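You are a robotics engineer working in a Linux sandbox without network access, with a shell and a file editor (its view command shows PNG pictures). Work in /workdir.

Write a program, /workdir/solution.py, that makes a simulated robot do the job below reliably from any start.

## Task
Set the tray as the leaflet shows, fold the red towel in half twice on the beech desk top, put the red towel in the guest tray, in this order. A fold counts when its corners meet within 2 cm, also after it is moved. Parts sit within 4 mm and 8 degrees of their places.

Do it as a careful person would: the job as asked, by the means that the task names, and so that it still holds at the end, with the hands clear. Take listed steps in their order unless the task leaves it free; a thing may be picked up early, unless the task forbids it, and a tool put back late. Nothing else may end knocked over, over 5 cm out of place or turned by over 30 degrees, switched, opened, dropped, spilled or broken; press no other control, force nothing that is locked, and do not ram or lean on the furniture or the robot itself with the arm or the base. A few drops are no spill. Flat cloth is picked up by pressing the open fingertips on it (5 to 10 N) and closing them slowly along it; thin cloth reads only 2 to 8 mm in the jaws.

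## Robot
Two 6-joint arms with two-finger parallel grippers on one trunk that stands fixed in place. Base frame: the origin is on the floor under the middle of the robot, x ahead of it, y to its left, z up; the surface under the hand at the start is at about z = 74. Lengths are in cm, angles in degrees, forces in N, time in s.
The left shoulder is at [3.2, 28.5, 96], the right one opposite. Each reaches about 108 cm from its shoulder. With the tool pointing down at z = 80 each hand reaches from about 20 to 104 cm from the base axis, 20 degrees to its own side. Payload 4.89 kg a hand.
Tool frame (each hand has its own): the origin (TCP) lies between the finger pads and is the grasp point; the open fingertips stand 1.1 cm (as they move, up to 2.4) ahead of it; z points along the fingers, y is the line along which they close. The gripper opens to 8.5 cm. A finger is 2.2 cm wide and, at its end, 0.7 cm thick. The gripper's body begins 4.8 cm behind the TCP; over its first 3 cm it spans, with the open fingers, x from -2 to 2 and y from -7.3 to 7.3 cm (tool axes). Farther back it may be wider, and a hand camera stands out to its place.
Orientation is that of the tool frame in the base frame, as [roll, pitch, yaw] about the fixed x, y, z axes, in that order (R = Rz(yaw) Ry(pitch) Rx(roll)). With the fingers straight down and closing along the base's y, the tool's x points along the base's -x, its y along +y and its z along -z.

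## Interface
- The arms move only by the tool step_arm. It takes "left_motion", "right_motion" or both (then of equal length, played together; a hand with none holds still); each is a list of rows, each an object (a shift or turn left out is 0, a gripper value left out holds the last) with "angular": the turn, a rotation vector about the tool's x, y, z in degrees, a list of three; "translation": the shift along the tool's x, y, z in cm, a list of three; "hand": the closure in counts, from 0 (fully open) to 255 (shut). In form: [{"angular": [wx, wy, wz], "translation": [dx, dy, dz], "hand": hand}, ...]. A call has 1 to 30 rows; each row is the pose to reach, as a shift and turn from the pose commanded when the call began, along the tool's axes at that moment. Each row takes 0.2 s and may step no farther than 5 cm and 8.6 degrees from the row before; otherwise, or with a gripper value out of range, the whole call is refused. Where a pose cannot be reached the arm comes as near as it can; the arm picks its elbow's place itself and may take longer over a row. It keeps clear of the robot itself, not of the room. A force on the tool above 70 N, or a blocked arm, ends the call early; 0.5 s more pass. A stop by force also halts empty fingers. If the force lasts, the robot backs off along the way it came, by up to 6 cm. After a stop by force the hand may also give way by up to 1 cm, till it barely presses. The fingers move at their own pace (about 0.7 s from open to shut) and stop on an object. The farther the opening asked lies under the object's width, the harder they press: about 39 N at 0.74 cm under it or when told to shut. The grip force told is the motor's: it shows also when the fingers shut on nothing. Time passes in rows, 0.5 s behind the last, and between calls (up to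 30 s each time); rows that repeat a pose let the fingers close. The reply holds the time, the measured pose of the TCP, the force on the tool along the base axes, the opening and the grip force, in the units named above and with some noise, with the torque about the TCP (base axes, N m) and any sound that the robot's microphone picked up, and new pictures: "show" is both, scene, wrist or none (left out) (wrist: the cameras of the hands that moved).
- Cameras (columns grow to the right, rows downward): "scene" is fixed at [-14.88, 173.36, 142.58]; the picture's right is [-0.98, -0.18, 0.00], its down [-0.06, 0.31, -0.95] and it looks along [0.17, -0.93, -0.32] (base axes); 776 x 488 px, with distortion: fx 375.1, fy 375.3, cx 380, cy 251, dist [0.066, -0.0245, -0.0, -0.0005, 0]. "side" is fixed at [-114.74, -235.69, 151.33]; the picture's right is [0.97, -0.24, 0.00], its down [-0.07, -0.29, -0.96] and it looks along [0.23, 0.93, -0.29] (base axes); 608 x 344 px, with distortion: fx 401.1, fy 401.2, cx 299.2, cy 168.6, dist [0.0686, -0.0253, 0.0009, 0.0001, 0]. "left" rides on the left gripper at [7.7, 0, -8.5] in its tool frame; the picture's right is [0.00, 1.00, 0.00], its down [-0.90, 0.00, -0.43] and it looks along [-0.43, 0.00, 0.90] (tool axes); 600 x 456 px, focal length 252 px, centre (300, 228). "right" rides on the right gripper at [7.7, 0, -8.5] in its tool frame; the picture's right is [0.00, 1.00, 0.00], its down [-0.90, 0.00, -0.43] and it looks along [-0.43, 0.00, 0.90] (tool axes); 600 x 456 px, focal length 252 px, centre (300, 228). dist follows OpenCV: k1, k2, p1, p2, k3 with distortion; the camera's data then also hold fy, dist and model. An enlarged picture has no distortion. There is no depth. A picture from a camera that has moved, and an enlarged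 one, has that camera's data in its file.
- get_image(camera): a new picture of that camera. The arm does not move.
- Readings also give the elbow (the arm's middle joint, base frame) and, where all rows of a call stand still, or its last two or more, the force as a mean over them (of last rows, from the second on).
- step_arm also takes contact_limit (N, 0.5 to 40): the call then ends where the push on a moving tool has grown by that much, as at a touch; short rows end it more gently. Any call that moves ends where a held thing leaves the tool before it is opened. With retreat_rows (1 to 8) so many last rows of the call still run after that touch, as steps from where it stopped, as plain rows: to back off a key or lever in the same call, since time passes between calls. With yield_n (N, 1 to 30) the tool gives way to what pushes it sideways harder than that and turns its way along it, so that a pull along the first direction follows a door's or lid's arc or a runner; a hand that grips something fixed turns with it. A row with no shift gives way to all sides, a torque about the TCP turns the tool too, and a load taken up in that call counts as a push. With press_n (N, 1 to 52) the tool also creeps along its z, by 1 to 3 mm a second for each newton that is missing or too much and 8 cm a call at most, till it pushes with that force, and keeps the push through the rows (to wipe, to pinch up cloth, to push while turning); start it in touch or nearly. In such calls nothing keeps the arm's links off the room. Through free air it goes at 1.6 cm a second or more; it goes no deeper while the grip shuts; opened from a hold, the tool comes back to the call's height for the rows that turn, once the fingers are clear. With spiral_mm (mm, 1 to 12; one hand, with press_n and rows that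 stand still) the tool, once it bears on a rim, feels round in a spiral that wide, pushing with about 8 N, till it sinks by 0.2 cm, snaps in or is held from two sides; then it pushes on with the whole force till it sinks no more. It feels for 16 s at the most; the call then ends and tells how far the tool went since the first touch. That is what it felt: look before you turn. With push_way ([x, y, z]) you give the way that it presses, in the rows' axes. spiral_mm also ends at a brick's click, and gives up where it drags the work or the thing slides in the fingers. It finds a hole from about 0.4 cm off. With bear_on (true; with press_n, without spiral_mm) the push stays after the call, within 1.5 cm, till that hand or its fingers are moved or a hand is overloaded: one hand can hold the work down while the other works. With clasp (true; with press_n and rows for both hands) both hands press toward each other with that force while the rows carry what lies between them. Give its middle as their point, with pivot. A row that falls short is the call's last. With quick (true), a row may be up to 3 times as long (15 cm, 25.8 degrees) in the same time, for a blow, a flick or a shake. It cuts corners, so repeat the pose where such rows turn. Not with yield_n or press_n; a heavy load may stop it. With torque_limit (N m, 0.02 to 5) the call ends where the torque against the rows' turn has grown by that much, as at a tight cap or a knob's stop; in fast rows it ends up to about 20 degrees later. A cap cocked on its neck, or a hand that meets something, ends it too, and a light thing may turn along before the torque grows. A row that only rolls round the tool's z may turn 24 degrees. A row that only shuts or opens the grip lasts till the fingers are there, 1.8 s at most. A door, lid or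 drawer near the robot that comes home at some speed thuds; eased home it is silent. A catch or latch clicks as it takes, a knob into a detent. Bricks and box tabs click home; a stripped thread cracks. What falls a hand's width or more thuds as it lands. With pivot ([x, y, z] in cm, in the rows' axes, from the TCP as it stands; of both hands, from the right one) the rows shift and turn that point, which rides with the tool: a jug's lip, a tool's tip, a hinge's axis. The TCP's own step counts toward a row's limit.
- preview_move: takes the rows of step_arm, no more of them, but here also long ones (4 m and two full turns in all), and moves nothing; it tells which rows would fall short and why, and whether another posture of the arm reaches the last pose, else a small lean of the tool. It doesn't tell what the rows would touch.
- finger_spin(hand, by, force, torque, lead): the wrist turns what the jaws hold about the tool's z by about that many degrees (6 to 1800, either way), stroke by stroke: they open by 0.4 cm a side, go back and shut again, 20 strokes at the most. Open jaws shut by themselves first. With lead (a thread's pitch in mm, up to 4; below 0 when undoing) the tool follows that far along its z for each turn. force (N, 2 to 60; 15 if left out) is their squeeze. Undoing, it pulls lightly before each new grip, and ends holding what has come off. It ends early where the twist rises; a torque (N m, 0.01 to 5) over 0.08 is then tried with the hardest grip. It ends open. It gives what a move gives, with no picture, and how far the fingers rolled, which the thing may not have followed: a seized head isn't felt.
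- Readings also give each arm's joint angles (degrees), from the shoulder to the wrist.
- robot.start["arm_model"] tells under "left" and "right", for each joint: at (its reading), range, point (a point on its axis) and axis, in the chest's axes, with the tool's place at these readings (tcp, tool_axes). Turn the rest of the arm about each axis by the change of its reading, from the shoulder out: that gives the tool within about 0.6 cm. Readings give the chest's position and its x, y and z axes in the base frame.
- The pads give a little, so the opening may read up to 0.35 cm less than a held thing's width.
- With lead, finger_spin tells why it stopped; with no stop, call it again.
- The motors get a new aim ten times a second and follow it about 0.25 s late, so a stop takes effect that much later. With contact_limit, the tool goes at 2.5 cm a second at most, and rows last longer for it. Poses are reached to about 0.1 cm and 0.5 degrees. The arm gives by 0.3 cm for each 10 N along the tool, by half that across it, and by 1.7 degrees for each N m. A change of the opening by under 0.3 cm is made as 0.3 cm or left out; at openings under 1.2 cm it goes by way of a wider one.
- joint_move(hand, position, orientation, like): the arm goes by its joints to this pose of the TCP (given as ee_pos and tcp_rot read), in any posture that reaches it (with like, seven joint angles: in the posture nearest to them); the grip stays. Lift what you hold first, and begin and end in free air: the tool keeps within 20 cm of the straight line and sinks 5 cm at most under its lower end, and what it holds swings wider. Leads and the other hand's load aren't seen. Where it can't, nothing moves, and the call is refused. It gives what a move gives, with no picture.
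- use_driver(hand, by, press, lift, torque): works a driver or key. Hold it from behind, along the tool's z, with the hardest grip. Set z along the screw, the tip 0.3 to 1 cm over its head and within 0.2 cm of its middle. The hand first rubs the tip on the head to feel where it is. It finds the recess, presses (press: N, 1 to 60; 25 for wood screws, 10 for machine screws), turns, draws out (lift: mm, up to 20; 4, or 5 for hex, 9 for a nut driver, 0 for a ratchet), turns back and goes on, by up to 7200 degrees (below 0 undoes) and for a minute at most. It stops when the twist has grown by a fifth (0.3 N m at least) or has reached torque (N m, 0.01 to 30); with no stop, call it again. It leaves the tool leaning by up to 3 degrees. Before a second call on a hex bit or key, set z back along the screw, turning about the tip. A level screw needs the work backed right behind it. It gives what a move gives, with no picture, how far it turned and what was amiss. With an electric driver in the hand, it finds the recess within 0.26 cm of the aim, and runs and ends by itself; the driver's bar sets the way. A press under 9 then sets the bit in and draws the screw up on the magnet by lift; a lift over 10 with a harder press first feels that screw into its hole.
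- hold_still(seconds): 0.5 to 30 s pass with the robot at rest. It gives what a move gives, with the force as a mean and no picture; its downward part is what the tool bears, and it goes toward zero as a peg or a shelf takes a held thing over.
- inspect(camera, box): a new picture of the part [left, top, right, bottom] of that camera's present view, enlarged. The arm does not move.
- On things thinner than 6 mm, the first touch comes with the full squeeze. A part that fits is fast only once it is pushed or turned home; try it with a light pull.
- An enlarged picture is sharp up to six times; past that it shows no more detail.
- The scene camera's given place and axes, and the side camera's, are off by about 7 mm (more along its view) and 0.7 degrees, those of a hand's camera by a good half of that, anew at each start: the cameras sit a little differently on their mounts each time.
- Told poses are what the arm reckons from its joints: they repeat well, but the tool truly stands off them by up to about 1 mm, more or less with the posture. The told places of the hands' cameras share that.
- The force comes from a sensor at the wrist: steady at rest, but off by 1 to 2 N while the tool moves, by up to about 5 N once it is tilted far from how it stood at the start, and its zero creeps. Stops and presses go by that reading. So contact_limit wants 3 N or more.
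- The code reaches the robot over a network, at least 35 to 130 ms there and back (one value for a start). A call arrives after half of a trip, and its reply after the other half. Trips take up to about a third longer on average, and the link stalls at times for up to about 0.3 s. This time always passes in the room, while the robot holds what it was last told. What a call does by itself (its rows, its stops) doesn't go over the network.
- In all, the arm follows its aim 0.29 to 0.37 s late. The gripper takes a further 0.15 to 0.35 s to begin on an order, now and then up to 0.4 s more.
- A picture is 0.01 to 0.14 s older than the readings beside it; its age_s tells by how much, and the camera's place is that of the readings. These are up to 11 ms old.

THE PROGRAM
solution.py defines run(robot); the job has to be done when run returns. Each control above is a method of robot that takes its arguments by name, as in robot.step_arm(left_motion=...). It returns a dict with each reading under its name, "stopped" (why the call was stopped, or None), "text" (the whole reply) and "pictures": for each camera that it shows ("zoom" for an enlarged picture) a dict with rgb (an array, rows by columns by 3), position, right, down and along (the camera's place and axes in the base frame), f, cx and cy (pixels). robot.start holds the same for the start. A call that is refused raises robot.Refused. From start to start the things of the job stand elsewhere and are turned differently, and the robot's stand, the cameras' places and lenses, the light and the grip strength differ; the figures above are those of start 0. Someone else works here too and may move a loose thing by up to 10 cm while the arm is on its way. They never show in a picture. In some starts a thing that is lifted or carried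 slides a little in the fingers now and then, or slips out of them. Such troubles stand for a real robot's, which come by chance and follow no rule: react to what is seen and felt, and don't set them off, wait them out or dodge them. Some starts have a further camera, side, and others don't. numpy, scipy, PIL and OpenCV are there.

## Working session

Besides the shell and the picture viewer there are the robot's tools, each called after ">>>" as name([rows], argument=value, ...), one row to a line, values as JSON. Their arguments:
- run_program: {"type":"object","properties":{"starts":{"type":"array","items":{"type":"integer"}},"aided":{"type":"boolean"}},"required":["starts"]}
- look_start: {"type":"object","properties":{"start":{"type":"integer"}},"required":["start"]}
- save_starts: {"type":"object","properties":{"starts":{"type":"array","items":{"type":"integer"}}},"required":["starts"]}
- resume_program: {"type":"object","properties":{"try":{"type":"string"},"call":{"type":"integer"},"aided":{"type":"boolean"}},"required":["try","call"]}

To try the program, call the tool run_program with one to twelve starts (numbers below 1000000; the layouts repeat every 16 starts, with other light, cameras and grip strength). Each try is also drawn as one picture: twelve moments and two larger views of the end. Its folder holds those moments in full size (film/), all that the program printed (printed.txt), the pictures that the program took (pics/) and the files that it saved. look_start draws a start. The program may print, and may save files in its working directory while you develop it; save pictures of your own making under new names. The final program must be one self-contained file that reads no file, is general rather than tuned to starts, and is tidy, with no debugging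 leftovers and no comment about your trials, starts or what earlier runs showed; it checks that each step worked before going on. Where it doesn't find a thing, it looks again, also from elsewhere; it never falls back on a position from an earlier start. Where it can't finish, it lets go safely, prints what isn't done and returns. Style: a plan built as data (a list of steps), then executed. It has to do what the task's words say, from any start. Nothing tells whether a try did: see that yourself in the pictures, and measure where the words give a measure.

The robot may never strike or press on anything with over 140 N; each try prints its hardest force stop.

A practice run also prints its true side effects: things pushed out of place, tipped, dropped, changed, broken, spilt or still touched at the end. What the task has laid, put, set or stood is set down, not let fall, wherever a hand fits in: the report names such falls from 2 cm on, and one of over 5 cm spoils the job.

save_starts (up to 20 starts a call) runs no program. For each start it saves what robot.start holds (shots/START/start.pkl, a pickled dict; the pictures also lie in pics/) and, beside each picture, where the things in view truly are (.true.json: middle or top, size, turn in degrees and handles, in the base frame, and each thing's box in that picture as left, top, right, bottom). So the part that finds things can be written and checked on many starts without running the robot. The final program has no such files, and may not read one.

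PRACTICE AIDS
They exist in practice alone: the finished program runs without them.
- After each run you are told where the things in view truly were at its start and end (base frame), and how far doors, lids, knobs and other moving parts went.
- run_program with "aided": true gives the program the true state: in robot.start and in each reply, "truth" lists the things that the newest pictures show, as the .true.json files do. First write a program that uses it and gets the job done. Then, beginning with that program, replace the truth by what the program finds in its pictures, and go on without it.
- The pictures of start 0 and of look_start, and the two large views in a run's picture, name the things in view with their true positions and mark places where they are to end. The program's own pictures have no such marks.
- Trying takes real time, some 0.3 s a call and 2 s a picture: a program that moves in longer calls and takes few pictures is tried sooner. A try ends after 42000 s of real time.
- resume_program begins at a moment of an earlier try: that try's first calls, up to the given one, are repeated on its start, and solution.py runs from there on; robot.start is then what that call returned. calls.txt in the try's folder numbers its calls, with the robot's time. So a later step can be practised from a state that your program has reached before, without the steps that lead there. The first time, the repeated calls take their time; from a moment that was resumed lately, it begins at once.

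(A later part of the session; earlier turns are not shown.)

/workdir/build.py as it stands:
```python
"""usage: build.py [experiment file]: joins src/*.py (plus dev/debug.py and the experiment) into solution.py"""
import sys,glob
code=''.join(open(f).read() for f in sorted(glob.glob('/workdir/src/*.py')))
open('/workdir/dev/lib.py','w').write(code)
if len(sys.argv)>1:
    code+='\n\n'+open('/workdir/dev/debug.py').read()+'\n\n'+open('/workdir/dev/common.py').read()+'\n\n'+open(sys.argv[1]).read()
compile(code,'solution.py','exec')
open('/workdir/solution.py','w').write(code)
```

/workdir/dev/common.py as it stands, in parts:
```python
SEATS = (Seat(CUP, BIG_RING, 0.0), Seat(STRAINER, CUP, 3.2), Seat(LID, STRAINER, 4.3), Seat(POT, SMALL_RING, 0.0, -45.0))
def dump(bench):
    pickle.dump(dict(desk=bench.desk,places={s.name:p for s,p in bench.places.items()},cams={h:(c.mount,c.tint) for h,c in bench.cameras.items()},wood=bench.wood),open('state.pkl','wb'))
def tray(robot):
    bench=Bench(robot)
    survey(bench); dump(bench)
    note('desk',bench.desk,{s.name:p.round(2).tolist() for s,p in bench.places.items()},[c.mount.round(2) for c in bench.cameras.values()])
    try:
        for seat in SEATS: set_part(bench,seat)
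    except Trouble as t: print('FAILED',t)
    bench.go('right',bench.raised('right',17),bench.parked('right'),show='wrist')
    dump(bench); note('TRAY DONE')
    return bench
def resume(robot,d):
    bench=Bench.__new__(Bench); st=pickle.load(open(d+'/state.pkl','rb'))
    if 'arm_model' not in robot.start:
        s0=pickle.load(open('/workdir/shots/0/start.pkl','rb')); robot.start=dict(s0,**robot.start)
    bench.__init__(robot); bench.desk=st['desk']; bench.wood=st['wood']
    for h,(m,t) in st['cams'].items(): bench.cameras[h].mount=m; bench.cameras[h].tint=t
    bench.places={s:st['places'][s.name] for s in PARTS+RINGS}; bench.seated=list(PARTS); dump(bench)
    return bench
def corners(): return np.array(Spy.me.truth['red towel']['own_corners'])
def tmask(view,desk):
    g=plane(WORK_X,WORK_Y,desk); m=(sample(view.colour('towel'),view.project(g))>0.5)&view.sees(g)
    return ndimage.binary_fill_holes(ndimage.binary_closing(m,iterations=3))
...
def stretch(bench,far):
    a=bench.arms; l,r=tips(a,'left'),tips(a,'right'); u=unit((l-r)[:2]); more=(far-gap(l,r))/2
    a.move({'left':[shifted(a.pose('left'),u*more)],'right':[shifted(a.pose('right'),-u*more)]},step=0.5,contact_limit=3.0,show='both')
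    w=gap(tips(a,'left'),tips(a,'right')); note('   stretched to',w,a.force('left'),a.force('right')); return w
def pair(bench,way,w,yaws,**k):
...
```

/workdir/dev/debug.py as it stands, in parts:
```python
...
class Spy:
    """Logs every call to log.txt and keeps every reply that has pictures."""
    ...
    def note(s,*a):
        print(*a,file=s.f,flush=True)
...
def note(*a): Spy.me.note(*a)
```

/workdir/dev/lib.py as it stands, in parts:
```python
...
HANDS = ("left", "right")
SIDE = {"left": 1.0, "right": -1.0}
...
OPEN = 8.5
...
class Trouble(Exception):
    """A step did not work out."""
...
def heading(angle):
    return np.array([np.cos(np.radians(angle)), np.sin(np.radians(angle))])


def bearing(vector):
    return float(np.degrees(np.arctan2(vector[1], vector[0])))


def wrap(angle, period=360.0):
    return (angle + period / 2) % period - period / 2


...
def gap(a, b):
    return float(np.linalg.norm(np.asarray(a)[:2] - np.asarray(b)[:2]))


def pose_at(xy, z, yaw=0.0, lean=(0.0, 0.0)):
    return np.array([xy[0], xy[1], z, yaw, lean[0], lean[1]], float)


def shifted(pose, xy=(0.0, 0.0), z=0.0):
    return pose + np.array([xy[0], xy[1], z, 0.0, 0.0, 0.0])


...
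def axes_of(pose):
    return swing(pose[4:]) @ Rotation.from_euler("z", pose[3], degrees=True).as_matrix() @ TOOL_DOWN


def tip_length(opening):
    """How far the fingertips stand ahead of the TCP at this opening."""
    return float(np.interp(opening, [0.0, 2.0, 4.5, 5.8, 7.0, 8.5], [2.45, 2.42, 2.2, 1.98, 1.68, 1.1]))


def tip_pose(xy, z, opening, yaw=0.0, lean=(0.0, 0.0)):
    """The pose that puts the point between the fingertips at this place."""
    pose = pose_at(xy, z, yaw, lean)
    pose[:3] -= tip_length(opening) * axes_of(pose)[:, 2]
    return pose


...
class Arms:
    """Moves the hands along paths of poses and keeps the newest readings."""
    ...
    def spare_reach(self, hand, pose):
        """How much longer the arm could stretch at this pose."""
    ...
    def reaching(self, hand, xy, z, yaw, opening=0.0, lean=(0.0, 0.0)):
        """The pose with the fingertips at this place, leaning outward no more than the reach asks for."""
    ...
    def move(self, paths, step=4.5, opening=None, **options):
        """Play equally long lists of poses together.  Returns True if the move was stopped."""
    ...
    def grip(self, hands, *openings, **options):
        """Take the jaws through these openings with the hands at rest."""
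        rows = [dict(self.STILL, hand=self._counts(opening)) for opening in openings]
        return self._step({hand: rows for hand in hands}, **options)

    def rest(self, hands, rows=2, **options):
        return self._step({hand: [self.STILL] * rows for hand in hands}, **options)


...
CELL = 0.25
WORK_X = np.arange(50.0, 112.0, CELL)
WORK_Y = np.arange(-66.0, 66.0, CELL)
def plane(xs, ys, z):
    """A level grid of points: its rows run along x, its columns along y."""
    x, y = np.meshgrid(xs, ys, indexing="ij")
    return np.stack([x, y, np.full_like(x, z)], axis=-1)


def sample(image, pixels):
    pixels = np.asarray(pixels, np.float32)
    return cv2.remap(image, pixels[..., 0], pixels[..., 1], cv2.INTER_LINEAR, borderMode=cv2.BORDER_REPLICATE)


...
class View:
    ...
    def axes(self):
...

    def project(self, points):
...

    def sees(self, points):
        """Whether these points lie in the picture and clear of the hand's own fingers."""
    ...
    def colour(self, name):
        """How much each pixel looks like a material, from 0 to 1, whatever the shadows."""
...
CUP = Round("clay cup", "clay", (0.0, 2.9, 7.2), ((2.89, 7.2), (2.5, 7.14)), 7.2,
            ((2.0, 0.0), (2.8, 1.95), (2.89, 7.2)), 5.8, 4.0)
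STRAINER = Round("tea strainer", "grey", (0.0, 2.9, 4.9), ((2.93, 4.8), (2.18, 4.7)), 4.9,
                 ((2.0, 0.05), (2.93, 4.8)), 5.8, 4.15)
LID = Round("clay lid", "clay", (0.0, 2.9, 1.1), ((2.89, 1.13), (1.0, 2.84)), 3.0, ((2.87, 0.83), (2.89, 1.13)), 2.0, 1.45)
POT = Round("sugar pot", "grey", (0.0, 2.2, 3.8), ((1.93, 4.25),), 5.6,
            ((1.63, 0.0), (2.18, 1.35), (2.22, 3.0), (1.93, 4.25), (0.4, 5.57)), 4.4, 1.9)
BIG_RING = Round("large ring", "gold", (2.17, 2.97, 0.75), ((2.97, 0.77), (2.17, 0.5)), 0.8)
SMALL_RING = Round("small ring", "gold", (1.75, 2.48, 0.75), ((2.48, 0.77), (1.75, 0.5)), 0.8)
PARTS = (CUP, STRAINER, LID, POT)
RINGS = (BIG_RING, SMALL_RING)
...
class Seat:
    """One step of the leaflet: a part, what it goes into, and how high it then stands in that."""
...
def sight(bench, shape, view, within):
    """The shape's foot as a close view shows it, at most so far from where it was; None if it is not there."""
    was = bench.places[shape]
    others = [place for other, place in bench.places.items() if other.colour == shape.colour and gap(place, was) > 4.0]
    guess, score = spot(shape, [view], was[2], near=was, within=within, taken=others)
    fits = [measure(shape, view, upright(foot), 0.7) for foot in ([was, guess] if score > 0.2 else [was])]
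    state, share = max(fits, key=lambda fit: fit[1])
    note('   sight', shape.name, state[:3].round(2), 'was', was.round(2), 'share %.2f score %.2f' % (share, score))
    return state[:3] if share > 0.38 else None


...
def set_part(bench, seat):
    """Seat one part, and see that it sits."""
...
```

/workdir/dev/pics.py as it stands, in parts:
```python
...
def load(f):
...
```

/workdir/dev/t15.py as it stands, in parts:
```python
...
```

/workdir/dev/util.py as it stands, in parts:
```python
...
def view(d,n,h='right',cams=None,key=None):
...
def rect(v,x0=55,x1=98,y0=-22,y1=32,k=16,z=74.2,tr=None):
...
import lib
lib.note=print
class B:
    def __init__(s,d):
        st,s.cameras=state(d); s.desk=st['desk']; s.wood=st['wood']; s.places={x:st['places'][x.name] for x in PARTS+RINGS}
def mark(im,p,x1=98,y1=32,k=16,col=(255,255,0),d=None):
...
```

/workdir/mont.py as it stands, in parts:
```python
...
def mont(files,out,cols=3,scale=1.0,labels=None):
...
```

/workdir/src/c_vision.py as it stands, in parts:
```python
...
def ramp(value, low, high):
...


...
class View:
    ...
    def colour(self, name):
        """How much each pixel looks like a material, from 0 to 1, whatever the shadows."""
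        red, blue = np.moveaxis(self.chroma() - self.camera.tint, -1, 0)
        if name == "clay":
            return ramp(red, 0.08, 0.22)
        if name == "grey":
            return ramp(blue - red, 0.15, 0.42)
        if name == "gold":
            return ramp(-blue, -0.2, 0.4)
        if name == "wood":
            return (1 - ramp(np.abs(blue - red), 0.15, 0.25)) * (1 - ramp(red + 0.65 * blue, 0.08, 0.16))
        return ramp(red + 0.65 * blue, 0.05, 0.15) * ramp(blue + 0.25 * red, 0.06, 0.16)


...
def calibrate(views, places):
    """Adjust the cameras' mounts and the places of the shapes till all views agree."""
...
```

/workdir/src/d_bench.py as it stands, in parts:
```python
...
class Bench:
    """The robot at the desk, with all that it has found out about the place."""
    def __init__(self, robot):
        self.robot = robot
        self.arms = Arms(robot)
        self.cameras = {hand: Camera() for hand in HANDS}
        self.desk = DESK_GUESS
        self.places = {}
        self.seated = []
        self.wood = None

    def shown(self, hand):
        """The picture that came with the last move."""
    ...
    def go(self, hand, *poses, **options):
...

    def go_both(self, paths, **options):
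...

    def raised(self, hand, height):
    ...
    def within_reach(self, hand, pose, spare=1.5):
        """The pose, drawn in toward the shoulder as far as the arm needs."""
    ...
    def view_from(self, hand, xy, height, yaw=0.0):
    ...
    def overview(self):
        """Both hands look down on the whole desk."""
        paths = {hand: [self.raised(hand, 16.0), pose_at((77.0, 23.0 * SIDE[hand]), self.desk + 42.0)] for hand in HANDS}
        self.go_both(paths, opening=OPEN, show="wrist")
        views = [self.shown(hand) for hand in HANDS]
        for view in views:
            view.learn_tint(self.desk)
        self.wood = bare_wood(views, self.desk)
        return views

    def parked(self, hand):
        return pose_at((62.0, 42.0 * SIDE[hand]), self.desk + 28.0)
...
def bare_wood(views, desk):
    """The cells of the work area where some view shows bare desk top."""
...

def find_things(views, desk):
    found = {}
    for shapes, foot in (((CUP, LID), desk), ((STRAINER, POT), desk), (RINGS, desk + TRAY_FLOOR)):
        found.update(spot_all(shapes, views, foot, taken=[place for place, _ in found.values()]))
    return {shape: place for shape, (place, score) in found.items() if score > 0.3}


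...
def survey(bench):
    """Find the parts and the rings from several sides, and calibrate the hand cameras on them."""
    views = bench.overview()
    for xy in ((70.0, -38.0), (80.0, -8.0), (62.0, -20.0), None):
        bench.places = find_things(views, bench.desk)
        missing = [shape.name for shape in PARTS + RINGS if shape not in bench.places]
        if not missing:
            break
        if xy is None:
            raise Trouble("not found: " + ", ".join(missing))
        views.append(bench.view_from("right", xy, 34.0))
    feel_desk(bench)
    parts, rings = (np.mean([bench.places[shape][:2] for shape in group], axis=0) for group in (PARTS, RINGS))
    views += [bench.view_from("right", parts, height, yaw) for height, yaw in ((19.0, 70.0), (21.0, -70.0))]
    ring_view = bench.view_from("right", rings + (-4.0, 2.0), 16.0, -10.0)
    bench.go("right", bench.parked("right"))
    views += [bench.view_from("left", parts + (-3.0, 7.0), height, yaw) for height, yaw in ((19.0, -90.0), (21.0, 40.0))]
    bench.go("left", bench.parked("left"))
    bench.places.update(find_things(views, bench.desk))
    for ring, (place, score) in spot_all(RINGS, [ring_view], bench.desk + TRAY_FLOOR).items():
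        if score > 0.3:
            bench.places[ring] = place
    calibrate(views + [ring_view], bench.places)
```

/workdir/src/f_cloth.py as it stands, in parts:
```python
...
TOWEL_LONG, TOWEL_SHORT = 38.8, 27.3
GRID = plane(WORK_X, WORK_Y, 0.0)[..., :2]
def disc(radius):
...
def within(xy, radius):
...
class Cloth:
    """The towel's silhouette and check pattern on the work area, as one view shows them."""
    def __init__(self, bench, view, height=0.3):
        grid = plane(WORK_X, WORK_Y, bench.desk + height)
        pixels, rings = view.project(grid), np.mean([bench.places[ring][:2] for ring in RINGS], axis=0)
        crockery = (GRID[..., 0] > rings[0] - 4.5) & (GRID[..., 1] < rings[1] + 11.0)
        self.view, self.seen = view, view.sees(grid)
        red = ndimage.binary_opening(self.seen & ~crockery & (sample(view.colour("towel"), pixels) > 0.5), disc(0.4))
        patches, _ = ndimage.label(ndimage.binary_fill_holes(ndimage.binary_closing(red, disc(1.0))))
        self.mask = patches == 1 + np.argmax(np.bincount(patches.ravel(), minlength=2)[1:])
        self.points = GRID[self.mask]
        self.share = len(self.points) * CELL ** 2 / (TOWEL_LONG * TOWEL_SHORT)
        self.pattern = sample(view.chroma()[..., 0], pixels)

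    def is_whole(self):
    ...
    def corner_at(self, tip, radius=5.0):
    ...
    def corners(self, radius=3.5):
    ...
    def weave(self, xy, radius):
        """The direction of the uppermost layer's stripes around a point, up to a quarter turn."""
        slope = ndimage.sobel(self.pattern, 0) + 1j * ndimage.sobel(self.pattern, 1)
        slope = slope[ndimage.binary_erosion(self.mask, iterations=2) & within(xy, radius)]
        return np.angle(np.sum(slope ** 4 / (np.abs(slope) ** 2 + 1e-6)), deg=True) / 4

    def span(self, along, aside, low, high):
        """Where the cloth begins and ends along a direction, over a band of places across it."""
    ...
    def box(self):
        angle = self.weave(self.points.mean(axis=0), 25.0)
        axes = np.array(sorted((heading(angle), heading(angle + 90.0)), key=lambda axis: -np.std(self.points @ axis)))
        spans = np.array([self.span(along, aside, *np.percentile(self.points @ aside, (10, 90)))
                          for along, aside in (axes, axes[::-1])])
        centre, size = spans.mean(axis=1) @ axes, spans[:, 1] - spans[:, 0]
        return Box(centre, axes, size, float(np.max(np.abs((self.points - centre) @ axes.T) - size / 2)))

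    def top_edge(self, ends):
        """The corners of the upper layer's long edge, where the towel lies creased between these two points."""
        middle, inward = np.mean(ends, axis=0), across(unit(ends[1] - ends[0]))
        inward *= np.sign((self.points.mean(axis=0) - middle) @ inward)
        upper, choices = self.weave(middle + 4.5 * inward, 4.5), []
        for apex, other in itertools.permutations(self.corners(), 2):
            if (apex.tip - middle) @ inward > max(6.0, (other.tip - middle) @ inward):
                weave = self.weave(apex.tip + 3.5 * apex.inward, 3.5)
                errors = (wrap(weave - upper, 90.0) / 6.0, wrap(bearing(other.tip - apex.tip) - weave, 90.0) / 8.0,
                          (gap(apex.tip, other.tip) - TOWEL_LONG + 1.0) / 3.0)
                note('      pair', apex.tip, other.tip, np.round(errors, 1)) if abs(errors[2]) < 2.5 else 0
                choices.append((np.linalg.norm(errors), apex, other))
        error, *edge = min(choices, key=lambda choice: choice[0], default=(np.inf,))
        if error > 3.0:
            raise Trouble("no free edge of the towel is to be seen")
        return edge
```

```bash
cd /workdir && python - <<'E'
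import re
s=open('src/f_cloth.py').read()
s=s.replace("""                          (gap(apex.tip, other.tip) - TOWEL_LONG + 1.0) / 3.0)
""","""                          (gap(apex.tip, other.tip) - TOWEL_LONG + 1.5) / 3.5, max(other.angle - 70.0, 0.0) / 20.0)
""").replace("if error > 3.0:","if error > 3.8:")
open('src/f_cloth.py','w').write(s)
s=open('src/d_bench.py').read()
s=s.replace("""        self.wood = None
""","""        self.wood = None
        self.front = None
""").replace("""        self.wood = bare_wood(views, self.desk)
        return views
""","""        self.wood = bare_wood(views, self.desk)
        self.front = float(np.median(WORK_X[np.argmax(self.wood[:, np.abs(WORK_Y) < 20.0], axis=0)]))
        return views
""")
open('src/d_bench.py','w').write(s)
s=open('dev/common.py').read()
s=s.replace("bench.wood=st['wood']\n","bench.wood=st['wood']\n    bench.front = float(np.median(WORK_X[np.argmax(bench.wood[:, np.abs(WORK_Y) < 20.0], axis=0)]))\n")
s=s[:s.index('def tmask')]
s=s[s.index('def dump'):]
s=s[:s.index('def tray(')]+s[s.index('def resume('):]
open('dev/common_old.py','w').write(open('dev/common.py').read())
open('dev/common.py','w').write(s)
E
cat > src/g_towel.py <<'E'


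# ---------------------------------------------------------------- handling the towel

PINCH_FORCE = 7.0
CORNER_DEPTH = 3.0
TRAY_OUTSIDE = np.array([24.0, 21.0])
COMPARTMENT = np.array([24.4, 19.8])


def work_centre(bench):
    """The middle of the free desk top beside the tray."""
    return np.array([bench.front + 17.0, max(bench.places[BIG_RING][1] + 40.0, 2.0)])


def fingertips(bench, hand):
    pose = bench.arms.pose(hand)
    return (pose[:3] + tip_length(0.0) * axes_of(pose)[:, 2])[:2]


def hand_at(bench, hand, xy, height, yaw, lean=(0.0, 0.0)):
    return bench.arms.reaching(hand, xy, bench.desk + height, yaw, lean=lean)


def see_towel(bench, hand, xy, height=0.3):
    """Look down on the towel with one hand, the other out of the way; if need be from other places."""
    other, = set(HANDS) - {hand}
    for spot_xy in (xy, None, (75.0, 32.0 * SIDE[hand]), None, (72.0, 0.0), None):
        if spot_xy is None and cloth.share > 0.02:
            spot_xy = cloth.points.mean(axis=0)
        if spot_xy is not None:
            above = bench.within_reach(hand, pose_at(spot_xy, bench.desk + 38.0))
            bench.go_both({hand: [bench.raised(hand, 14.0), above], other: [bench.raised(other, 14.0), bench.parked(other)]},
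                          opening=OPEN, show="wrist")
            cloth = Cloth(bench, bench.shown(hand), height)
            snapshot(bench, hand, cloth)
            if cloth.is_whole():
                return cloth
    raise Trouble("the towel is not to be seen")


def check_pinch(bench, hands):
    for hand in hands:
        if bench.arms.opening(hand) < 0.08:
            raise Trouble(f"the towel is not in the {hand} hand")


def pinch(bench, cloth, grips, opening):
    """Press the open fingertips on the cloth and gather it into a ridge.  Grips are {hand: (place, yaw)}."""
    arms, hands = bench.arms, list(grips)
    bench.go_both({hand: [arms.reaching(hand, xy, bench.desk + height, yaw, opening) for height in (12.0, 1.3)]
                   for hand, (xy, yaw) in grips.items()}, opening=opening, show="wrist")
    for hand, (xy, _) in grips.items():
        close = Cloth(bench, bench.shown(hand))
        shown = close.seen & cloth.seen & within(xy, 10.0)
        note('   pinch at', hand, np.round(xy, 1), 'changed %.2f' % np.mean((close.mask != cloth.mask)[shown]))
    arms.rest(hands, 5, press_n=PINCH_FORCE)
    arms.grip(hands, *np.linspace(opening, 1.3, int(opening))[1:], 0.0, press_n=PINCH_FORCE)
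    bench.go_both({hand: [shifted(arms.pose(hand), z=3.0)] for hand in hands}, step=2.0, show="wrist")
    note('   pinched', [arms.opening(hand) for hand in hands])
    check_pinch(bench, hands)


def corner_grip(corner, yaw_near=0.0):
    """The grip across a corner, with the yaw nearest to the one given."""
    return corner.tip + CORNER_DEPTH * corner.inward, yaw_near + wrap(bearing(corner.inward) - yaw_near, 180.0)


def carry(bench, paths, step=2.5):
    bench.go_both(paths, step=step, show="wrist")
    check_pinch(bench, paths)


def carry_taut(bench, width, yaws, *way):
    """Carry the towel between both hands through these places (x, height), side by side over the work area."""
    middle = work_centre(bench)[1]
    carry(bench, {hand: [hand_at(bench, hand, (x, middle + SIDE[hand] * width / 2), height, yaws[hand]) for x, height in way]
                  for hand in HANDS})


def hands_apart(bench):
    return gap(*(fingertips(bench, hand) for hand in HANDS))


def stretch(bench, most):
    """Draw the hands apart till the cloth between them pulls, and return a width that just keeps it straight."""
    more = (most - hands_apart(bench)) / 2
    bench.arms.move({hand: [shifted(bench.arms.pose(hand), (0.0, SIDE[hand] * more))] for hand in HANDS},
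                    step=0.5, contact_limit=3.0, show="wrist")
    check_pinch(bench, HANDS)
    note('   stretched to', hands_apart(bench))
    return hands_apart(bench) - 0.7


def let_go(bench, hands, opening=4.5):
    bench.arms.grip(hands, opening / 2, opening)
    bench.go_both({hand: [bench.within_reach(hand, shifted(bench.arms.pose(hand), z=9.0))] for hand in hands}, step=3.0)


def pick_corner(bench, hand, cloth):
    """The most pointed corner that has room for the hand and lies within its reach."""
    free = bare_wood([cloth.view], bench.desk) | ~cloth.seen | ndimage.binary_dilation(cloth.mask, disc(1.5))
    things = GRID[~ndimage.binary_closing(free, disc(1.0), border_value=1) & (GRID[..., 0] > bench.front + 3.0)]
    middle = cloth.points.mean(axis=0)

    def cost(corner):
        xy, yaw = corner_grip(corner)
        room = np.linalg.norm(things - xy, axis=1).min(initial=10.0)
        reach = bench.arms.spare_reach(hand, tip_pose(xy, bench.desk, 0.0, yaw))
        return corner.angle - 3.0 * gap(corner.tip, middle) - 12.0 * room - 10.0 * min(reach, 2.0)

    note('      corners', [(c.tip.tolist(), round(c.angle), round(cost(c))) for c in cloth.corners()])
    farthest = cloth.points[np.argmax(np.linalg.norm(cloth.points - middle, axis=1))]
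    return min(cloth.corners() or [cloth.corner_at(farthest)], key=cost)


def trail(bench, cloth):
    """Lift the towel by a corner with the left hand and draw it out lengthwise on the desk."""
    (x, y), corner = work_centre(bench), pick_corner(bench, "left", cloth)
    xy, yaw = corner_grip(corner)
    pinch(bench, cloth, {"left": (xy, yaw)}, 2 * CORNER_DEPTH)
    turned = -90.0 if heading(yaw) @ corner.inward > 0 else 90.0
    way = (((x - 2.0, y + 6.0), 45.0), ((x - 2.0, y - 24.0), 45.0), ((x - 1.0, y - 14.0), 39.0), ((x, y + 26.0), 2.5))
    carry(bench, {"left": [hand_at(bench, "left", cloth.points.mean(axis=0), 26.0, yaw)]
                          + [hand_at(bench, "left", place, height, turned) for place, height in way]}, step=3.3)


def lay_diagonal(bench):
    """Take the far end of the trailed towel too, and lay it down creased along its diagonal.  Returns the crease's ends."""
    x, y = work_centre(bench)
    cloth = Cloth(bench, bench.view_from("right", (x, y - 8.0), 36.0))
    snapshot(bench, "right", cloth)
    if cloth.share < 0.08:
        raise Trouble("the towel is not to be seen")
    tail = cloth.points[np.argmax(np.linalg.norm(cloth.points - fingertips(bench, "left"), axis=1))]
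    note('   tail', tail, 'length', gap(tail, fingertips(bench, "left")))
    if gap(tail, fingertips(bench, "left")) < 24.0:
        raise Trouble("the towel is still bunched up")
    pinch(bench, cloth, {"right": corner_grip(cloth.corner_at(tail, 6.0), 90.0)}, 2 * CORNER_DEPTH)
    yaws, front = {"left": bench.arms.pose("left")[3], "right": 90.0}, bench.front
    carry_taut(bench, hands_apart(bench) - 1.0, yaws, (x, 12.0), (front + 28.0, 25.0))
    carry_taut(bench, stretch(bench, 44.0), yaws, (front + 30.0, 23.0), (front + 24.0, 18.0), (front + 5.0, 1.2))
    ends = np.array([fingertips(bench, hand) for hand in HANDS])
    let_go(bench, HANDS)
    return ends


def lay_flat(bench, ends):
    """Lift the upper layer's long edge till the towel hangs open, and draw it over the desk's edge onto the top."""
    cloth, front = see_towel(bench, "left", work_centre(bench)), bench.front
    left, right = sorted(cloth.top_edge(ends), key=lambda corner: -corner.tip[1])
    yaws = {"left": 45.0, "right": -45.0}
    pinch(bench, cloth, {"left": corner_grip(left, 35.0), "right": corner_grip(right, -35.0)}, 2 * CORNER_DEPTH)
    carry_taut(bench, min(hands_apart(bench), 30.0), yaws, (front + 12.0, 14.0), (front + 8.0, 28.0))
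    carry_taut(bench, stretch(bench, 38.0), yaws, (front - 2.5, 27.5), (front - 2.5, 22.0), (front + 12.0, 10.0), (front + 27.5, 0.8))
    release_flat(bench)


def lies_flat(cloth):
    box = cloth.box()
    note('   flat? share %.2f' % cloth.share, box.centre.round(1), box.size.round(1), round(bearing(box.axes[0]), 1), round(box.misfit, 1))
    return cloth.share > 0.8 and abs(box.size[0] - TOWEL_LONG) < 2.0 and abs(box.axes[0][1]) > 0.95


def spread_towel(bench):
    cloth = see_towel(bench, "left", (75.0, 24.0))
    trail(bench, cloth)
    lay_flat(bench, lay_diagonal(bench))


def fold_lengthwise(bench):
    """Lift the flat towel by the middles of its short edges, so that it hangs in two halves, and lay it down so."""
    cloth, front = see_towel(bench, "left", work_centre(bench), 0.15), bench.front
    if not lies_flat(cloth):
        raise Trouble("the towel does not lie flat")
    box, grips = cloth.box(), {}
    along, away = (axis * np.sign(axis[index]) for axis, index in zip(box.axes, (1, 0)))
    for hand in HANDS:
        outward = SIDE[hand] * along
        end = box.centre @ outward + box.size[0] / 2
        middle = cloth.span(away, outward, end - 4.0, end - 1.0)[0] + TOWEL_SHORT / 2 + 0.1
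        end = cloth.span(outward, away, middle - 2.0, middle + 2.0)[1]
        grips[hand] = middle * away + (end - 1.7) * outward, bearing(-outward)
    pinch(bench, cloth, grips, 5.0)
    yaws = {"left": -90.0, "right": 90.0}
    carry_taut(bench, hands_apart(bench) - 0.5, yaws, (box.centre[0], 15.0))
    carry_taut(bench, stretch(bench, TOWEL_LONG), yaws, (front - 2.5, 14.5), (front - 2.5, 8.5), (front + 8.0, 4.0), (front + 18.0, 0.6))
    let_go(bench, HANDS, 4.0)


def check_folded(cloth, size, slack):
    box = cloth.box()
    note('   folded? share %.3f' % cloth.share, box.centre.round(1), box.size.round(1), round(bearing(box.axes[0]), 1), round(box.misfit, 1))
    if np.any(np.abs(box.size - size) > slack) or box.misfit > 2.5:
        raise Trouble("the towel's edges do not meet")
    return box


def comb_in(bench, y, hang, end, height):
    """Let the towel hang from the right hand just before the desk, and draw it over the edge to the place given."""
    start, front = fingertips(bench, "right"), bench.front
    yaw = bench.arms.pose("right")[3]
    carry(bench, {"right": [hand_at(bench, "right", start, hang + 4.0, yaw), hand_at(bench, "right", (front + 7.0, y), hang + 4.0, 90.0)]})
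    way = ((front - 3.0, hang + 3.0), (front - 3.0, hang - 3.5), (front + 10.0, 7.0))
    carry(bench, {"right": [hand_at(bench, "right", (x, y), z, 90.0) for x, z in way]
                           + [hand_at(bench, "right", (end, y), height, 90.0, LEAN)]})
    let_go(bench, ["right"], 3.0)


def fold_across(bench):
    """Lift the strip by its middle, both layers, so that its ends hang together, and lay it down so."""
    cloth = see_towel(bench, "right", work_centre(bench), 0.4)
    box = check_folded(cloth, (TOWEL_LONG, TOWEL_SHORT / 2), (2.0, 1.5))
    pinch(bench, cloth, {"right": (box.centre, wrap(bearing(box.axes[1]), 180.0))}, WIDE)
    comb_in(bench, work_centre(bench)[1] - 8.0, 17.5, bench.front + 23.0, 1.0)


def find_tray(bench, view):
    """The middle of the tray's towel compartment."""
    guess = np.mean([bench.places[ring][:2] for ring in RINGS], axis=0) - (18.1, 0.0)
    grid = plane(WORK_X, WORK_Y, bench.desk + 1.8)
    dark = np.where(view.sees(grid), 1.0 - sample(view.colour("wood"), view.project(grid)), 0.5).astype(np.float32)
    x, y = np.meshgrid(np.arange(-60, 61) * CELL, np.arange(-60, 61) * CELL, indexing="ij")
    outside = np.maximum(-x - 12.85, np.abs(y) - 10.5)
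    kernel = np.where((np.abs(outside) < 1.3) & (x < 10.0), -np.sign(outside), 0.0)
    score = cv2.filter2D(dark, -1, (kernel / np.sum(kernel > 0)).astype(np.float32)) * within(guess, 12.0)
    centre = GRID[np.unravel_index(np.argmax(score), score.shape)]
    note('   tray', centre, 'guess', guess.round(1), 'score %.2f' % score.max())
    if score.max() < 0.5:
        raise Trouble("the tray is not to be seen")
    for shape in RINGS + PARTS:
        bench.places[shape] = bench.places[shape] + np.append(centre - guess, 0.0)
    return centre


def stow_towel(bench):
    """Take the folded towel by its crease and draw it over the rim into the tray."""
    folded = np.array([TOWEL_LONG, TOWEL_SHORT]) / 2
    cloth = see_towel(bench, "right", work_centre(bench) - (0.0, 16.0), 0.8)
    box, tray = check_folded(cloth, folded, 3.0), find_tray(bench, cloth.view)
    ahead = box.axes[0] * np.sign(box.axes[0][0])
    pinch(bench, cloth, {"right": (box.centre + (box.size[0] / 2 - 2.7) * ahead, bearing(ahead) + 90.0)}, 7.0)
    comb_in(bench, tray[1], 17.0, tray[0] + 5.0, 1.6)
    cloth = see_towel(bench, "right", tray, 1.3)
    box, tray = check_folded(cloth, folded, 3.0), find_tray(bench, cloth.view)
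    if np.any(np.abs(cloth.points - tray).max(axis=0) > COMPARTMENT / 2 + 0.5):
        raise Trouble("the towel does not lie within the tray")
E
cat > dev/e_all.py <<'E'
SEATS = (Seat(CUP, BIG_RING, 0.0), Seat(STRAINER, CUP, 3.2), Seat(LID, STRAINER, 4.3), Seat(POT, SMALL_RING, 0.0, -45.0))
START=int(os.getcwd().split('start')[-1]); WIDE=(7.5,8.3)[START//2%2]; LEAN=(0,0) if START%3 else (-20,0)
def snapshot(bench,hand,cloth):
    if cloth.share<0.02: return
    v=cloth.view; px=v.project(np.column_stack([cloth.points,np.full(len(cloth.points),bench.desk)])); lo,hi=px.min(0)-20,px.max(0)+20
    c=(lo+hi)/2; h=max((hi-lo)[0]/2,(hi-lo)[1]/2*600/456); h=np.array([h,h*456/600]); c=np.clip(c,h,v.size-h)
    try: bench.robot.inspect(camera=hand,box=[int(x) for x in (*(c-h),*(c+h))])
    except Exception as e: note('zoom',e)
    if 'red towel' in Spy.me.truth:
        C=corners(); d=np.linalg.norm(C[:,None]-C[None],axis=-1); note('   TRUTH',C.tolist(),'pairs %.1f %.1f all %.2f'%(d[0,1],d[2,3],d.max()))
def release_flat(bench):
    if START%2:
        bench.arms.rest(HANDS,4,press_n=4.0); bench.arms.grip(HANDS,1.5,3.0,4.5,6.0,press_n=4.0)
        bench.go_both({h:[bench.within_reach(h,shifted(bench.arms.pose(h),z=9.0))] for h in HANDS},step=3.0)
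    else: let_go(bench,HANDS)
def run(robot):
    robot=Spy(robot); bench=Bench(robot); survey(bench); dump(bench); note('front',bench.front,'WIDE',WIDE,'LEAN',LEAN)
    for seat in SEATS: set_part(bench,seat)
    dump(bench); note('TRAY DONE')
    bench.go('right',bench.raised('right',17))
    try:
        for f in (spread_towel,fold_lengthwise,fold_across,stow_towel):
            note('STEP',f.__name__); f(bench)
    except Trouble as t: note('FAILED',t); print('FAILED',t)
E
python build.py dev/e_all.py && cd dev && sed -i 's/^lib.note=print/lib.note=print; lib.snapshot=lambda *a:0/; s/s.places={x/s.front=float(np.median(WORK_X[np.argmax(s.wood[:, np.abs(WORK_Y) < 20.0], axis=0)])); s.places={x/' util.py && cat > t16.py <<'E'
from util import *
class R: start=pickle.load(open('/workdir/shots/0/start.pkl','rb'))
ims=[];lab=[];seen=set()
for d in sorted(glob.glob('/workdir/runs/00[678]_start*'),reverse=True):
    s=int(d.split('start')[-1])%16
    if s in seen: continue
    seen.add(s); b=B(d); b.arms=Arms(R); v=view(d,1,'left'); c=Cloth(b,v); print(d[-11:],b.front,c.is_whole()); k=pick_corner(b,'left',c)
    find_tray(b,view(d,1,'right'))
    im=rect(v,54,104,0,54,k=7)
    for q in c.corners(): mark(im,q.tip,104,54,7)
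    mark(im,k.tip,104,54,7,(255,0,255),k.inward); ims.append(im); lab.append(d[-11:])
mont(ims,'/workdir/view/a.png',5,1.0,lab)
E
python t16.py | cut -c1-220
```

```text
008_start29 56.5 True
      corners [([66.75, 24.5], 113, -63), ([71.25, 16.0], 130, -50), ([75.5, 37.5], 103, -70), ([79.25, 17.0], 147, -24), ([89.25, 37.5], 113, -71), ([90.75, 33.25], 128, -53)]
   tray [ 74.25 -35.5 ] guess [ 73.9 -35.2] score 0.89
008_start27 55.5 True
      corners [([67.0, 28.25], 99, -75), ([68.75, 36.0], 97, -73), ([71.0, 20.75], 118, -61), ([75.0, 41.0], 136, -33), ([83.75, 42.0], 121, -55)]
   tray [ 74.25 -35.5 ] guess [ 74.  -35.2] score 0.95
008_start22 62.0 True
      corners [([70.25, 30.25], 117, -60), ([73.75, 35.75], 127, -51), ([74.5, 15.5], 102, -77), ([82.5, 12.25], 130, -51), ([86.25, 39.5], 99, -83)]
   tray [ 79.25 -40.25] guess [ 78.9 -40.1] score 0.86
008_start21 56.75 True
      corners [([71.5, 21.0], 82, -98), ([76.25, 35.5], 99, -76), ([76.75, 14.25], 112, -70), ([83.0, 36.75], 151, -20), ([91.0, 36.5], 121, -56), ([95.25, 28.75], 139, -22)]
   tray [ 74.25 -40.5 ] guess [ 74.  -40.2] score 0.96
008_start18 57.25 True
      corners [([66.75, 32.0], 119, -50), ([67.25, 20.5], 126, -54), ([70.75, 17.5], 121, -60), ([72.25, 39.75], 133, -39), ([80.5, 43.25], 109, -73)]
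   tray [ 74.25 -35.5 ] guess [ 73.9 -35.4] score 0.91
008_start16 56.75 True
      corners [([62.5, 22.0], 121, -60), ([64.25, 16.5], 141, -46), ([69.0, 13.0], 122, -66), ([72.25, 41.75], 124, -58), ([79.5, 41.0], 125, -56), ([88.75, 34.5], 96, -90)]
   tray [ 74.25 -40.5 ] guess [ 73.8 -40.2] score 0.88
007_start26 56.25 True
      corners [([70.75, 19.25], 86, -94), ([75.0, 11.25], 114, -69), ([78.5, 32.25], 99, -74), ([83.5, 12.5], 147, -24), ([94.75, 32.75], 95, -90)]
   tray [ 74.  -40.5] guess [ 73.9 -40.3] score 0.90
007_start24 56.5 True
      corners [([64.25, 28.0], 99, -80), ([68.0, 18.5], 126, -59), ([76.5, 43.75], 119, -61), ([77.25, 43.75], 123, -57), ([82.75, 41.25], 144, -32), ([90.75, 35.75], 98, -87)]
   tray [ 74.25 -35.75] guess [ 74.  -35.4] score 0.85
007_start23 56.25 True
      corners [([67.25, 27.25], 81, -102), ([72.5, 21.0], 115, -73), ([73.5, 47.25], 124, -55), ([80.75, 23.25], 142, -35), ([91.75, 43.25], 98, -86)]
   tray [ 74.25 -35.5 ] guess [ 73.9 -35.2] score 0.83
007_start20 56.0 True
      corners [([68.75, 13.0], 117, -60), ([70.75, 7.25], 112, -73), ([73.75, 33.0], 105, -78), ([75.75, 6.0], 141, -42), ([76.0, 6.0], 140, -43), ([76.25, 6.0], 138, -44), ([82.5, 32.25], 127, -52), ([90.75, 23.25], 103
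   tray [ 74.25 -40.5 ] guess [ 73.9 -40.2] score 0.94
007_start19 56.25 True
      corners [([66.75, 27.25], 102, -77), ([69.0, 19.25], 114, -69), ([77.0, 40.75], 129, -47), ([80.75, 41.5], 121, -57), ([92.0, 35.0], 91, -81)]
   tray [ 74.25 -40.5 ] guess [ 74.  -40.2] score 0.92
007_start17 56.25 True
      corners [([70.25, 9.5], 105, -76), ([71.0, 3.5], 126, -63), ([78.75, 28.5], 119, -63), ([79.5, 0.0], 133, -52), ([88.5, 27.0], 144, -37), ([96.5, 22.5], 116, -30)]
   tray [ 74.25 -45.5 ] guess [ 74.  -45.2] score 0.93
006_start15 62.25 False
      corners [([77.75, 30.0], 112, 7), ([78.75, 24.75], 132, 15), ([84.0, 21.0], 124, -35), ([88.0, 48.25], 116, -65), ([89.0, 22.5], 147, -29), ([94.75, 46.25], 151, -28), ([99.75, 44.25], 96, -71), ([100.0, 37.0], 145
   tray [ 79.25 -30.5 ] guess [ 79.  -30.2] score 0.84
006_start14 56.25 True
      corners [([69.5, 19.75], 107, -67), ([69.75, 14.0], 123, -53), ([78.5, 28.75], 106, -64), ([92.0, 24.0], 108, -49), ([94.25, 18.75], 83, -60)]
   tray [ 74.5 -40.5] guess [ 74.  -40.3] score 0.91
```

View /workdir/view/a.png

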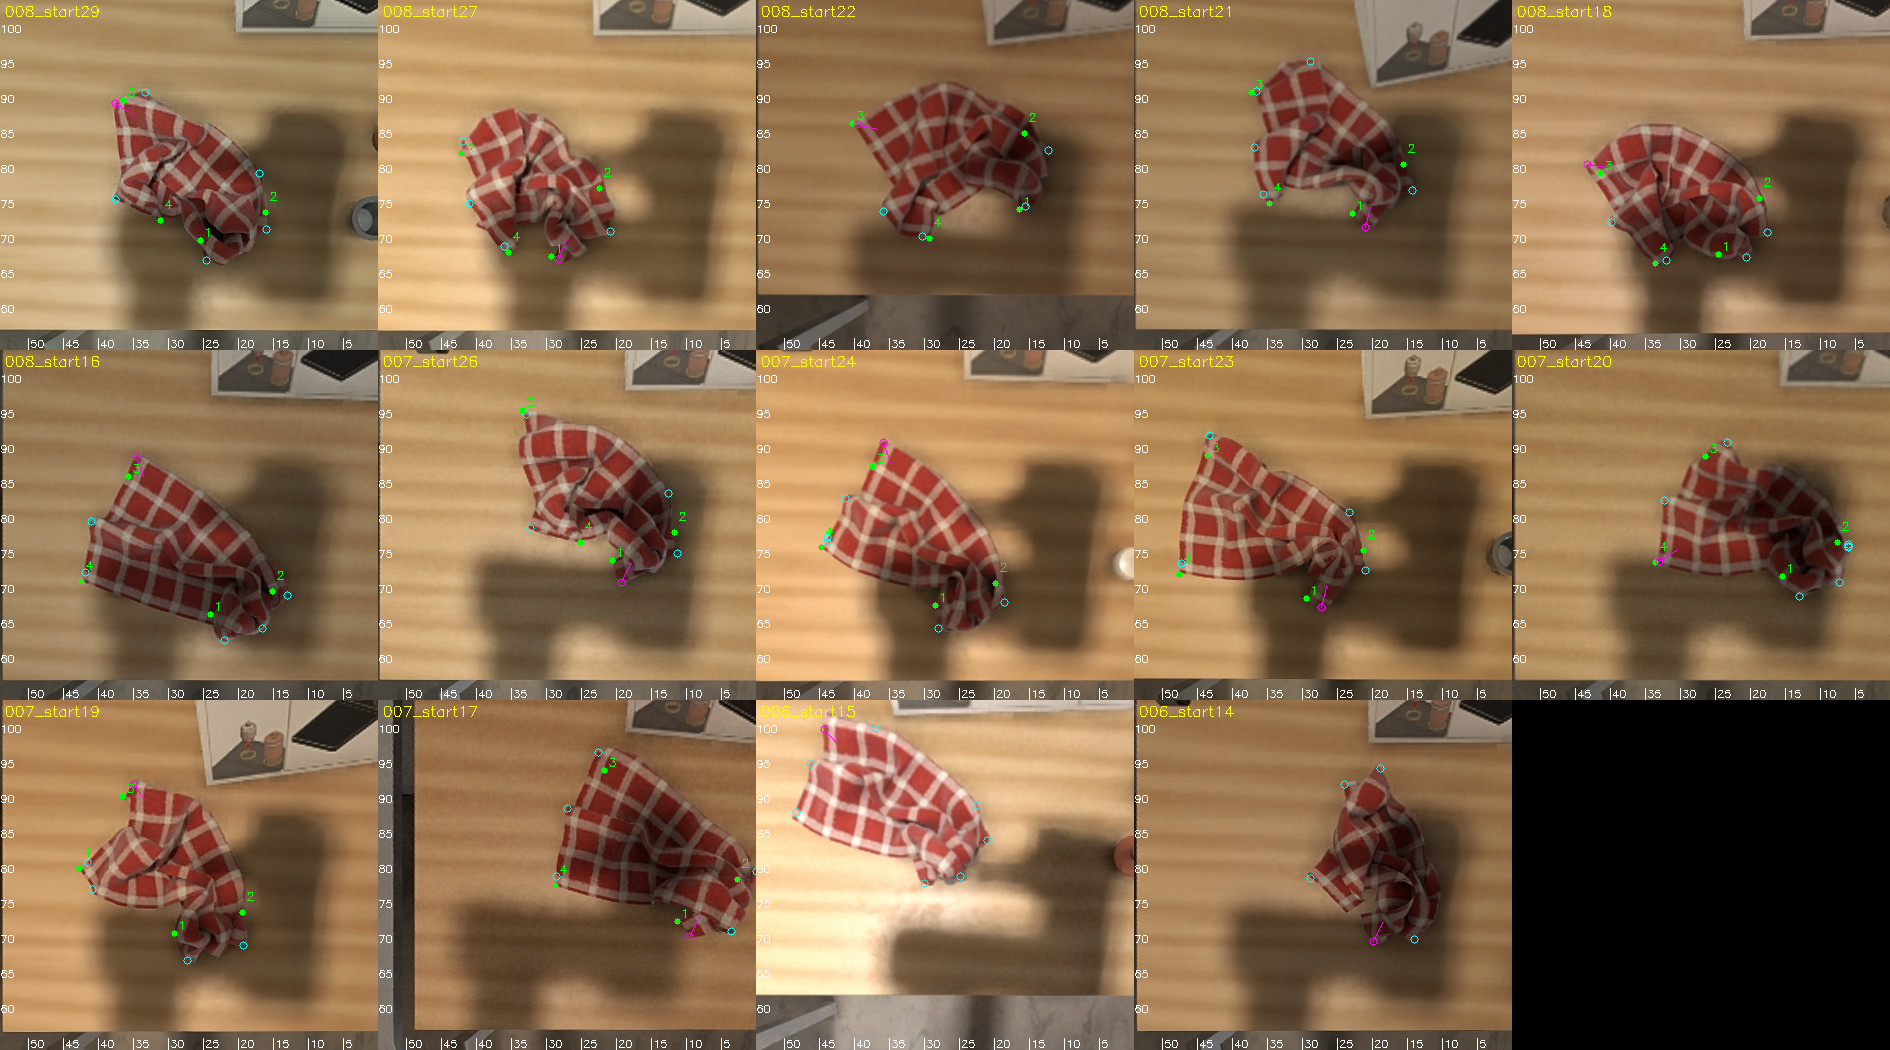

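```bash
cd /workdir && python - <<'E'
s=open('src/f_cloth.py').read()
s=s.replace("""        patches, _ = ndimage.label(ndimage.binary_fill_holes(ndimage.binary_closing(red, disc(1.0))))
""","""        bright = sample(view.tone[..., 0], pixels)
        pale = (sample(view.colour("pale"), pixels) > 0.5) & (bright > np.sum(bright[red]) / max(red.sum(), 1) - 0.5)
        cloth = red | pale & self.seen & ndimage.binary_dilation(red, disc(1.0))
        patches, _ = ndimage.label(ndimage.binary_fill_holes(ndimage.binary_closing(cloth, disc(0.75))))
""")
s=s.replace('''        """The direction of the uppermost layer's stripes around a point, up to a quarter turn."""''','''        """The direction of the uppermost stripes around a point, up to a quarter turn, and how evenly they run (0 to 1)."""''')
s=s.replace("""        return np.angle(np.sum(slope ** 4 / (np.abs(slope) ** 2 + 1e-6)), deg=True) / 4
""","""        power = np.abs(slope) ** 2 + 1e-6
        mean = np.sum(slope ** 4 / power) / (power.sum() + 1e-6)
        return np.angle(mean, deg=True) / 4, abs(mean)
""")
s=s.replace("angle = self.weave(self.points.mean(axis=0), 25.0)","angle, _ = self.weave(self.points.mean(axis=0), 25.0)")
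s=s.replace("upper, choices = self.weave(middle + 4.5 * inward, 4.5), []","upper, choices = self.weave(middle + 4.5 * inward, 4.5)[0], []")
s=s.replace("weave = self.weave(apex.tip + 3.5 * apex.inward, 3.5)","weave, _ = self.weave(apex.tip + 3.5 * apex.inward, 3.5)")
open('src/f_cloth.py','w').write(s)
s=open('src/c_vision.py').read()
s=s.replace("""        return ramp(red + 0.65 * blue, 0.05, 0.15) * ramp(blue + 0.25 * red, 0.06, 0.16)
""","""        pale = ramp(blue + 0.25 * red, 0.06, 0.16)
        return pale if name == "pale" else pale * ramp(red + 0.65 * blue, 0.05, 0.15)
""")
open('src/c_vision.py','w').write(s)
s=open('src/g_towel.py').read()
s=s.replace("""        return corner.angle - 3.0 * gap(corner.tip, middle) - 12.0 * room - 10.0 * min(reach, 2.0)
""","""        evenness = cloth.weave(xy, 5.0)[1]
        return corner.angle - 3.0 * gap(corner.tip, middle) - 80.0 * evenness - 12.0 * room - 15.0 * min(reach, 2.0)
""").replace("round(c.angle), round(cost(c)))","round(c.angle), round(cloth.weave(corner_grip(c)[0], 5.0)[1], 2), round(cost(c)))")
open('src/g_towel.py','w').write(s)
s=open('src/d_bench.py').read()
s=s.replace("""        self.front = float(np.median(WORK_X[np.argmax(self.wood[:, np.abs(WORK_Y) < 20.0], axis=0)]))
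""","")
s=s.replace("""    calibrate(views + [ring_view], bench.places)
""","""    calibrate(views + [ring_view], bench.places)
    bench.front = front_edge(views[:2], bench.desk)
""").replace('''def find_things(''','''def front_edge(views, desk):
    """The x at which the desk top begins."""
    wood = bare_wood(views, desk)[:, np.abs(WORK_Y) < 20.0]
    return float(np.median(WORK_X[np.argmax(wood, axis=0)]))


def find_things(''')
open('src/d_bench.py','w').write(s)
s=open('dev/common.py').read()
s=s.replace("wood=bench.wood)","wood=bench.wood,front=bench.front)").replace("bench.front = float(np.median(WORK_X[np.argmax(bench.wood[:, np.abs(WORK_Y) < 20.0], axis=0)]))","bench.front=st.get('front',57.3)")
open('dev/common.py','w').write(s)
E
python build.py dev/e_all.py && cd dev && sed -i "s/print(d\[-11:\],b.front,c.is_whole())/print(d[-11:],front_edge([v,view(d,1,'right')],b.desk),c.is_whole())/; /find_tray/d" t16.py && python t16.py | grep -v corners | tr '\n' ';'; python t15.py | grep -v pair | cut -c1-200
```

```text
008_start29 56.75 True;008_start27 56.75 True;008_start22 61.75 True;008_start21 57.0 True;008_start18 56.5 True;008_start16 56.75 True;007_start26 56.75 True;007_start24 56.75 True;007_start23 56.75 True;007_start20 56.75 True;007_start19 56.75 True;007_start17 56.75 True;006_start15 61.75 False;006_start14 56.75 True;start16 share 0.53 True [[83.8, -15.5, 74.2], [72.3, -8.8, 74.3], [81.8, 29.0, 74.4], [71.1, 15.3, 74.1]]
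    [([71.5, 15.75], 110), ([72.5, -8.75], 98), ([82.0, 29.0], 102), ([83.5, -15.0], 76), ([86.5, 27.25], 124), ([89.0, -12.0], 133)]
  -> [array([71.5 , 15.75]), array([ 83.5, -15. ])] 0.2612278461456299
start18 share 0.59 True [[87.4, -16.8, 75.1], [68.2, -4.2, 74.1], [83.8, 29.4, 74.1], [72.2, 17.5, 74.6]]
    [([68.25, -4.25], 101), ([72.25, 17.75], 110), ([83.5, 29.25], 103), ([88.5, -17.0], 66), ([89.0, 27.75], 110)]
  -> [array([72.25, 17.75]), array([ 88.5, -17. ])] 0.229461669921875
start21 share 0.55 True [[85.2, -19.2, 74.1], [71.3, -7.9, 74.1], [87.7, 26.6, 74.9], [70.0, 14.5, 74.3]]
    [([70.5, 14.75], 107), ([71.75, -8.0], 99), ([85.75, -20.25], 84), ([88.0, 26.0], 91), ([91.5, 19.25], 144)]
  -> [array([70.5 , 14.75]), array([ 85.75, -20.25])] 0.22017836570739746
start22 share 0.59 True [[90.3, -19.1, 74.5], [78.3, -6.0, 74.1], [91.3, 28.7, 75.1], [72.2, 10.9, 76.0]]
    [([72.25, 11.0], 116), ([78.5, -5.75], 97), ([90.0, -18.5], 59), ([91.75, 28.25], 67)]
  -> [array([72.25, 11.  ]), array([ 90. , -18.5])] 0.20111656188964844
start27 share 0.61 True [[87.7, -19.7, 76.0], [67.8, -7.9, 74.1], [83.0, 27.5, 74.1], [74.0, 15.2, 74.1]]
    [([68.0, -7.75], 96), ([74.25, 15.25], 111), ([82.75, 27.0], 105), ([89.25, -20.25], 59), ([90.25, 23.5], 118)]
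  -> [array([74.25, 15.25]), array([ 89.25, -20.25])] 0.172471284866333
start29 share 0.54 True [[85.6, -16.1, 74.1], [71.5, -4.1, 74.1], [87.0, 30.0, 74.9], [70.4, 15.4, 74.2]]
    [([70.75, 15.5], 104), ([71.75, -4.25], 103), ([85.0, -15.5], 77), ([89.25, 29.75], 80)]
  -> [array([70.75, 15.5 ]), array([ 85. , -15.5])] 0.19600415229797363
008_start18 share 0.875 [76.3   5.16] [39.16 23.13] 86.80225372314453 1.780803630320822 [[87.2, -14.8, 77.0], [64.2, -13.3, 74.1], [66.4, 25.3, 74.1], [86.2, 20.9, 74.2]]
009_start18 share 0.516 [70.8   5.09] [39.7  13.55] 89.0512466430664 0.8269538505690974 [[77.9, -14.4, 74.1], [77.7, -13.6, 74.1], [77.3, 24.7, 74.4], [76.6, 22.3, 76.9]]
009_start18 share 0.261 [71.1  -5.38] [19.34 14.17] 89.07466888427734 0.890861537720598 [[77.9, -1.2, 74.1], [76.0, 3.0, 74.1], [77.1, 5.1, 74.4], [77.5, 3.2, 75.0]]
010_start18 share 0.249 [71.24 -6.75] [20.01 13.02] 87.24575805664062 1.0494608311643763 [[71.6, 1.7, 74.1], [76.7, 3.6, 74.1], [77.4, 3.9, 74.5], [77.8, 1.3, 76.0]]
010_start18 share 0.271 [ 77.08 -35.67] [20.59 13.94] -2.512611150741577 1.0123171110539957 [[67.5, -34.9, 74.6], [67.7, -28.9, 74.6], [67.0, -30.0, 75.4], [69.8, -29.0, 75.9]]
009_start18 share 0.255 [ 74.09 -35.13] [19.25 13.75] -0.6704807877540588 1.3259709580355423 [[82.2, -41.7, 74.6], [83.1, -41.3, 74.6], [83.8, -40.1, 75.3], [80.4, -41.4, 75.2]]
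```

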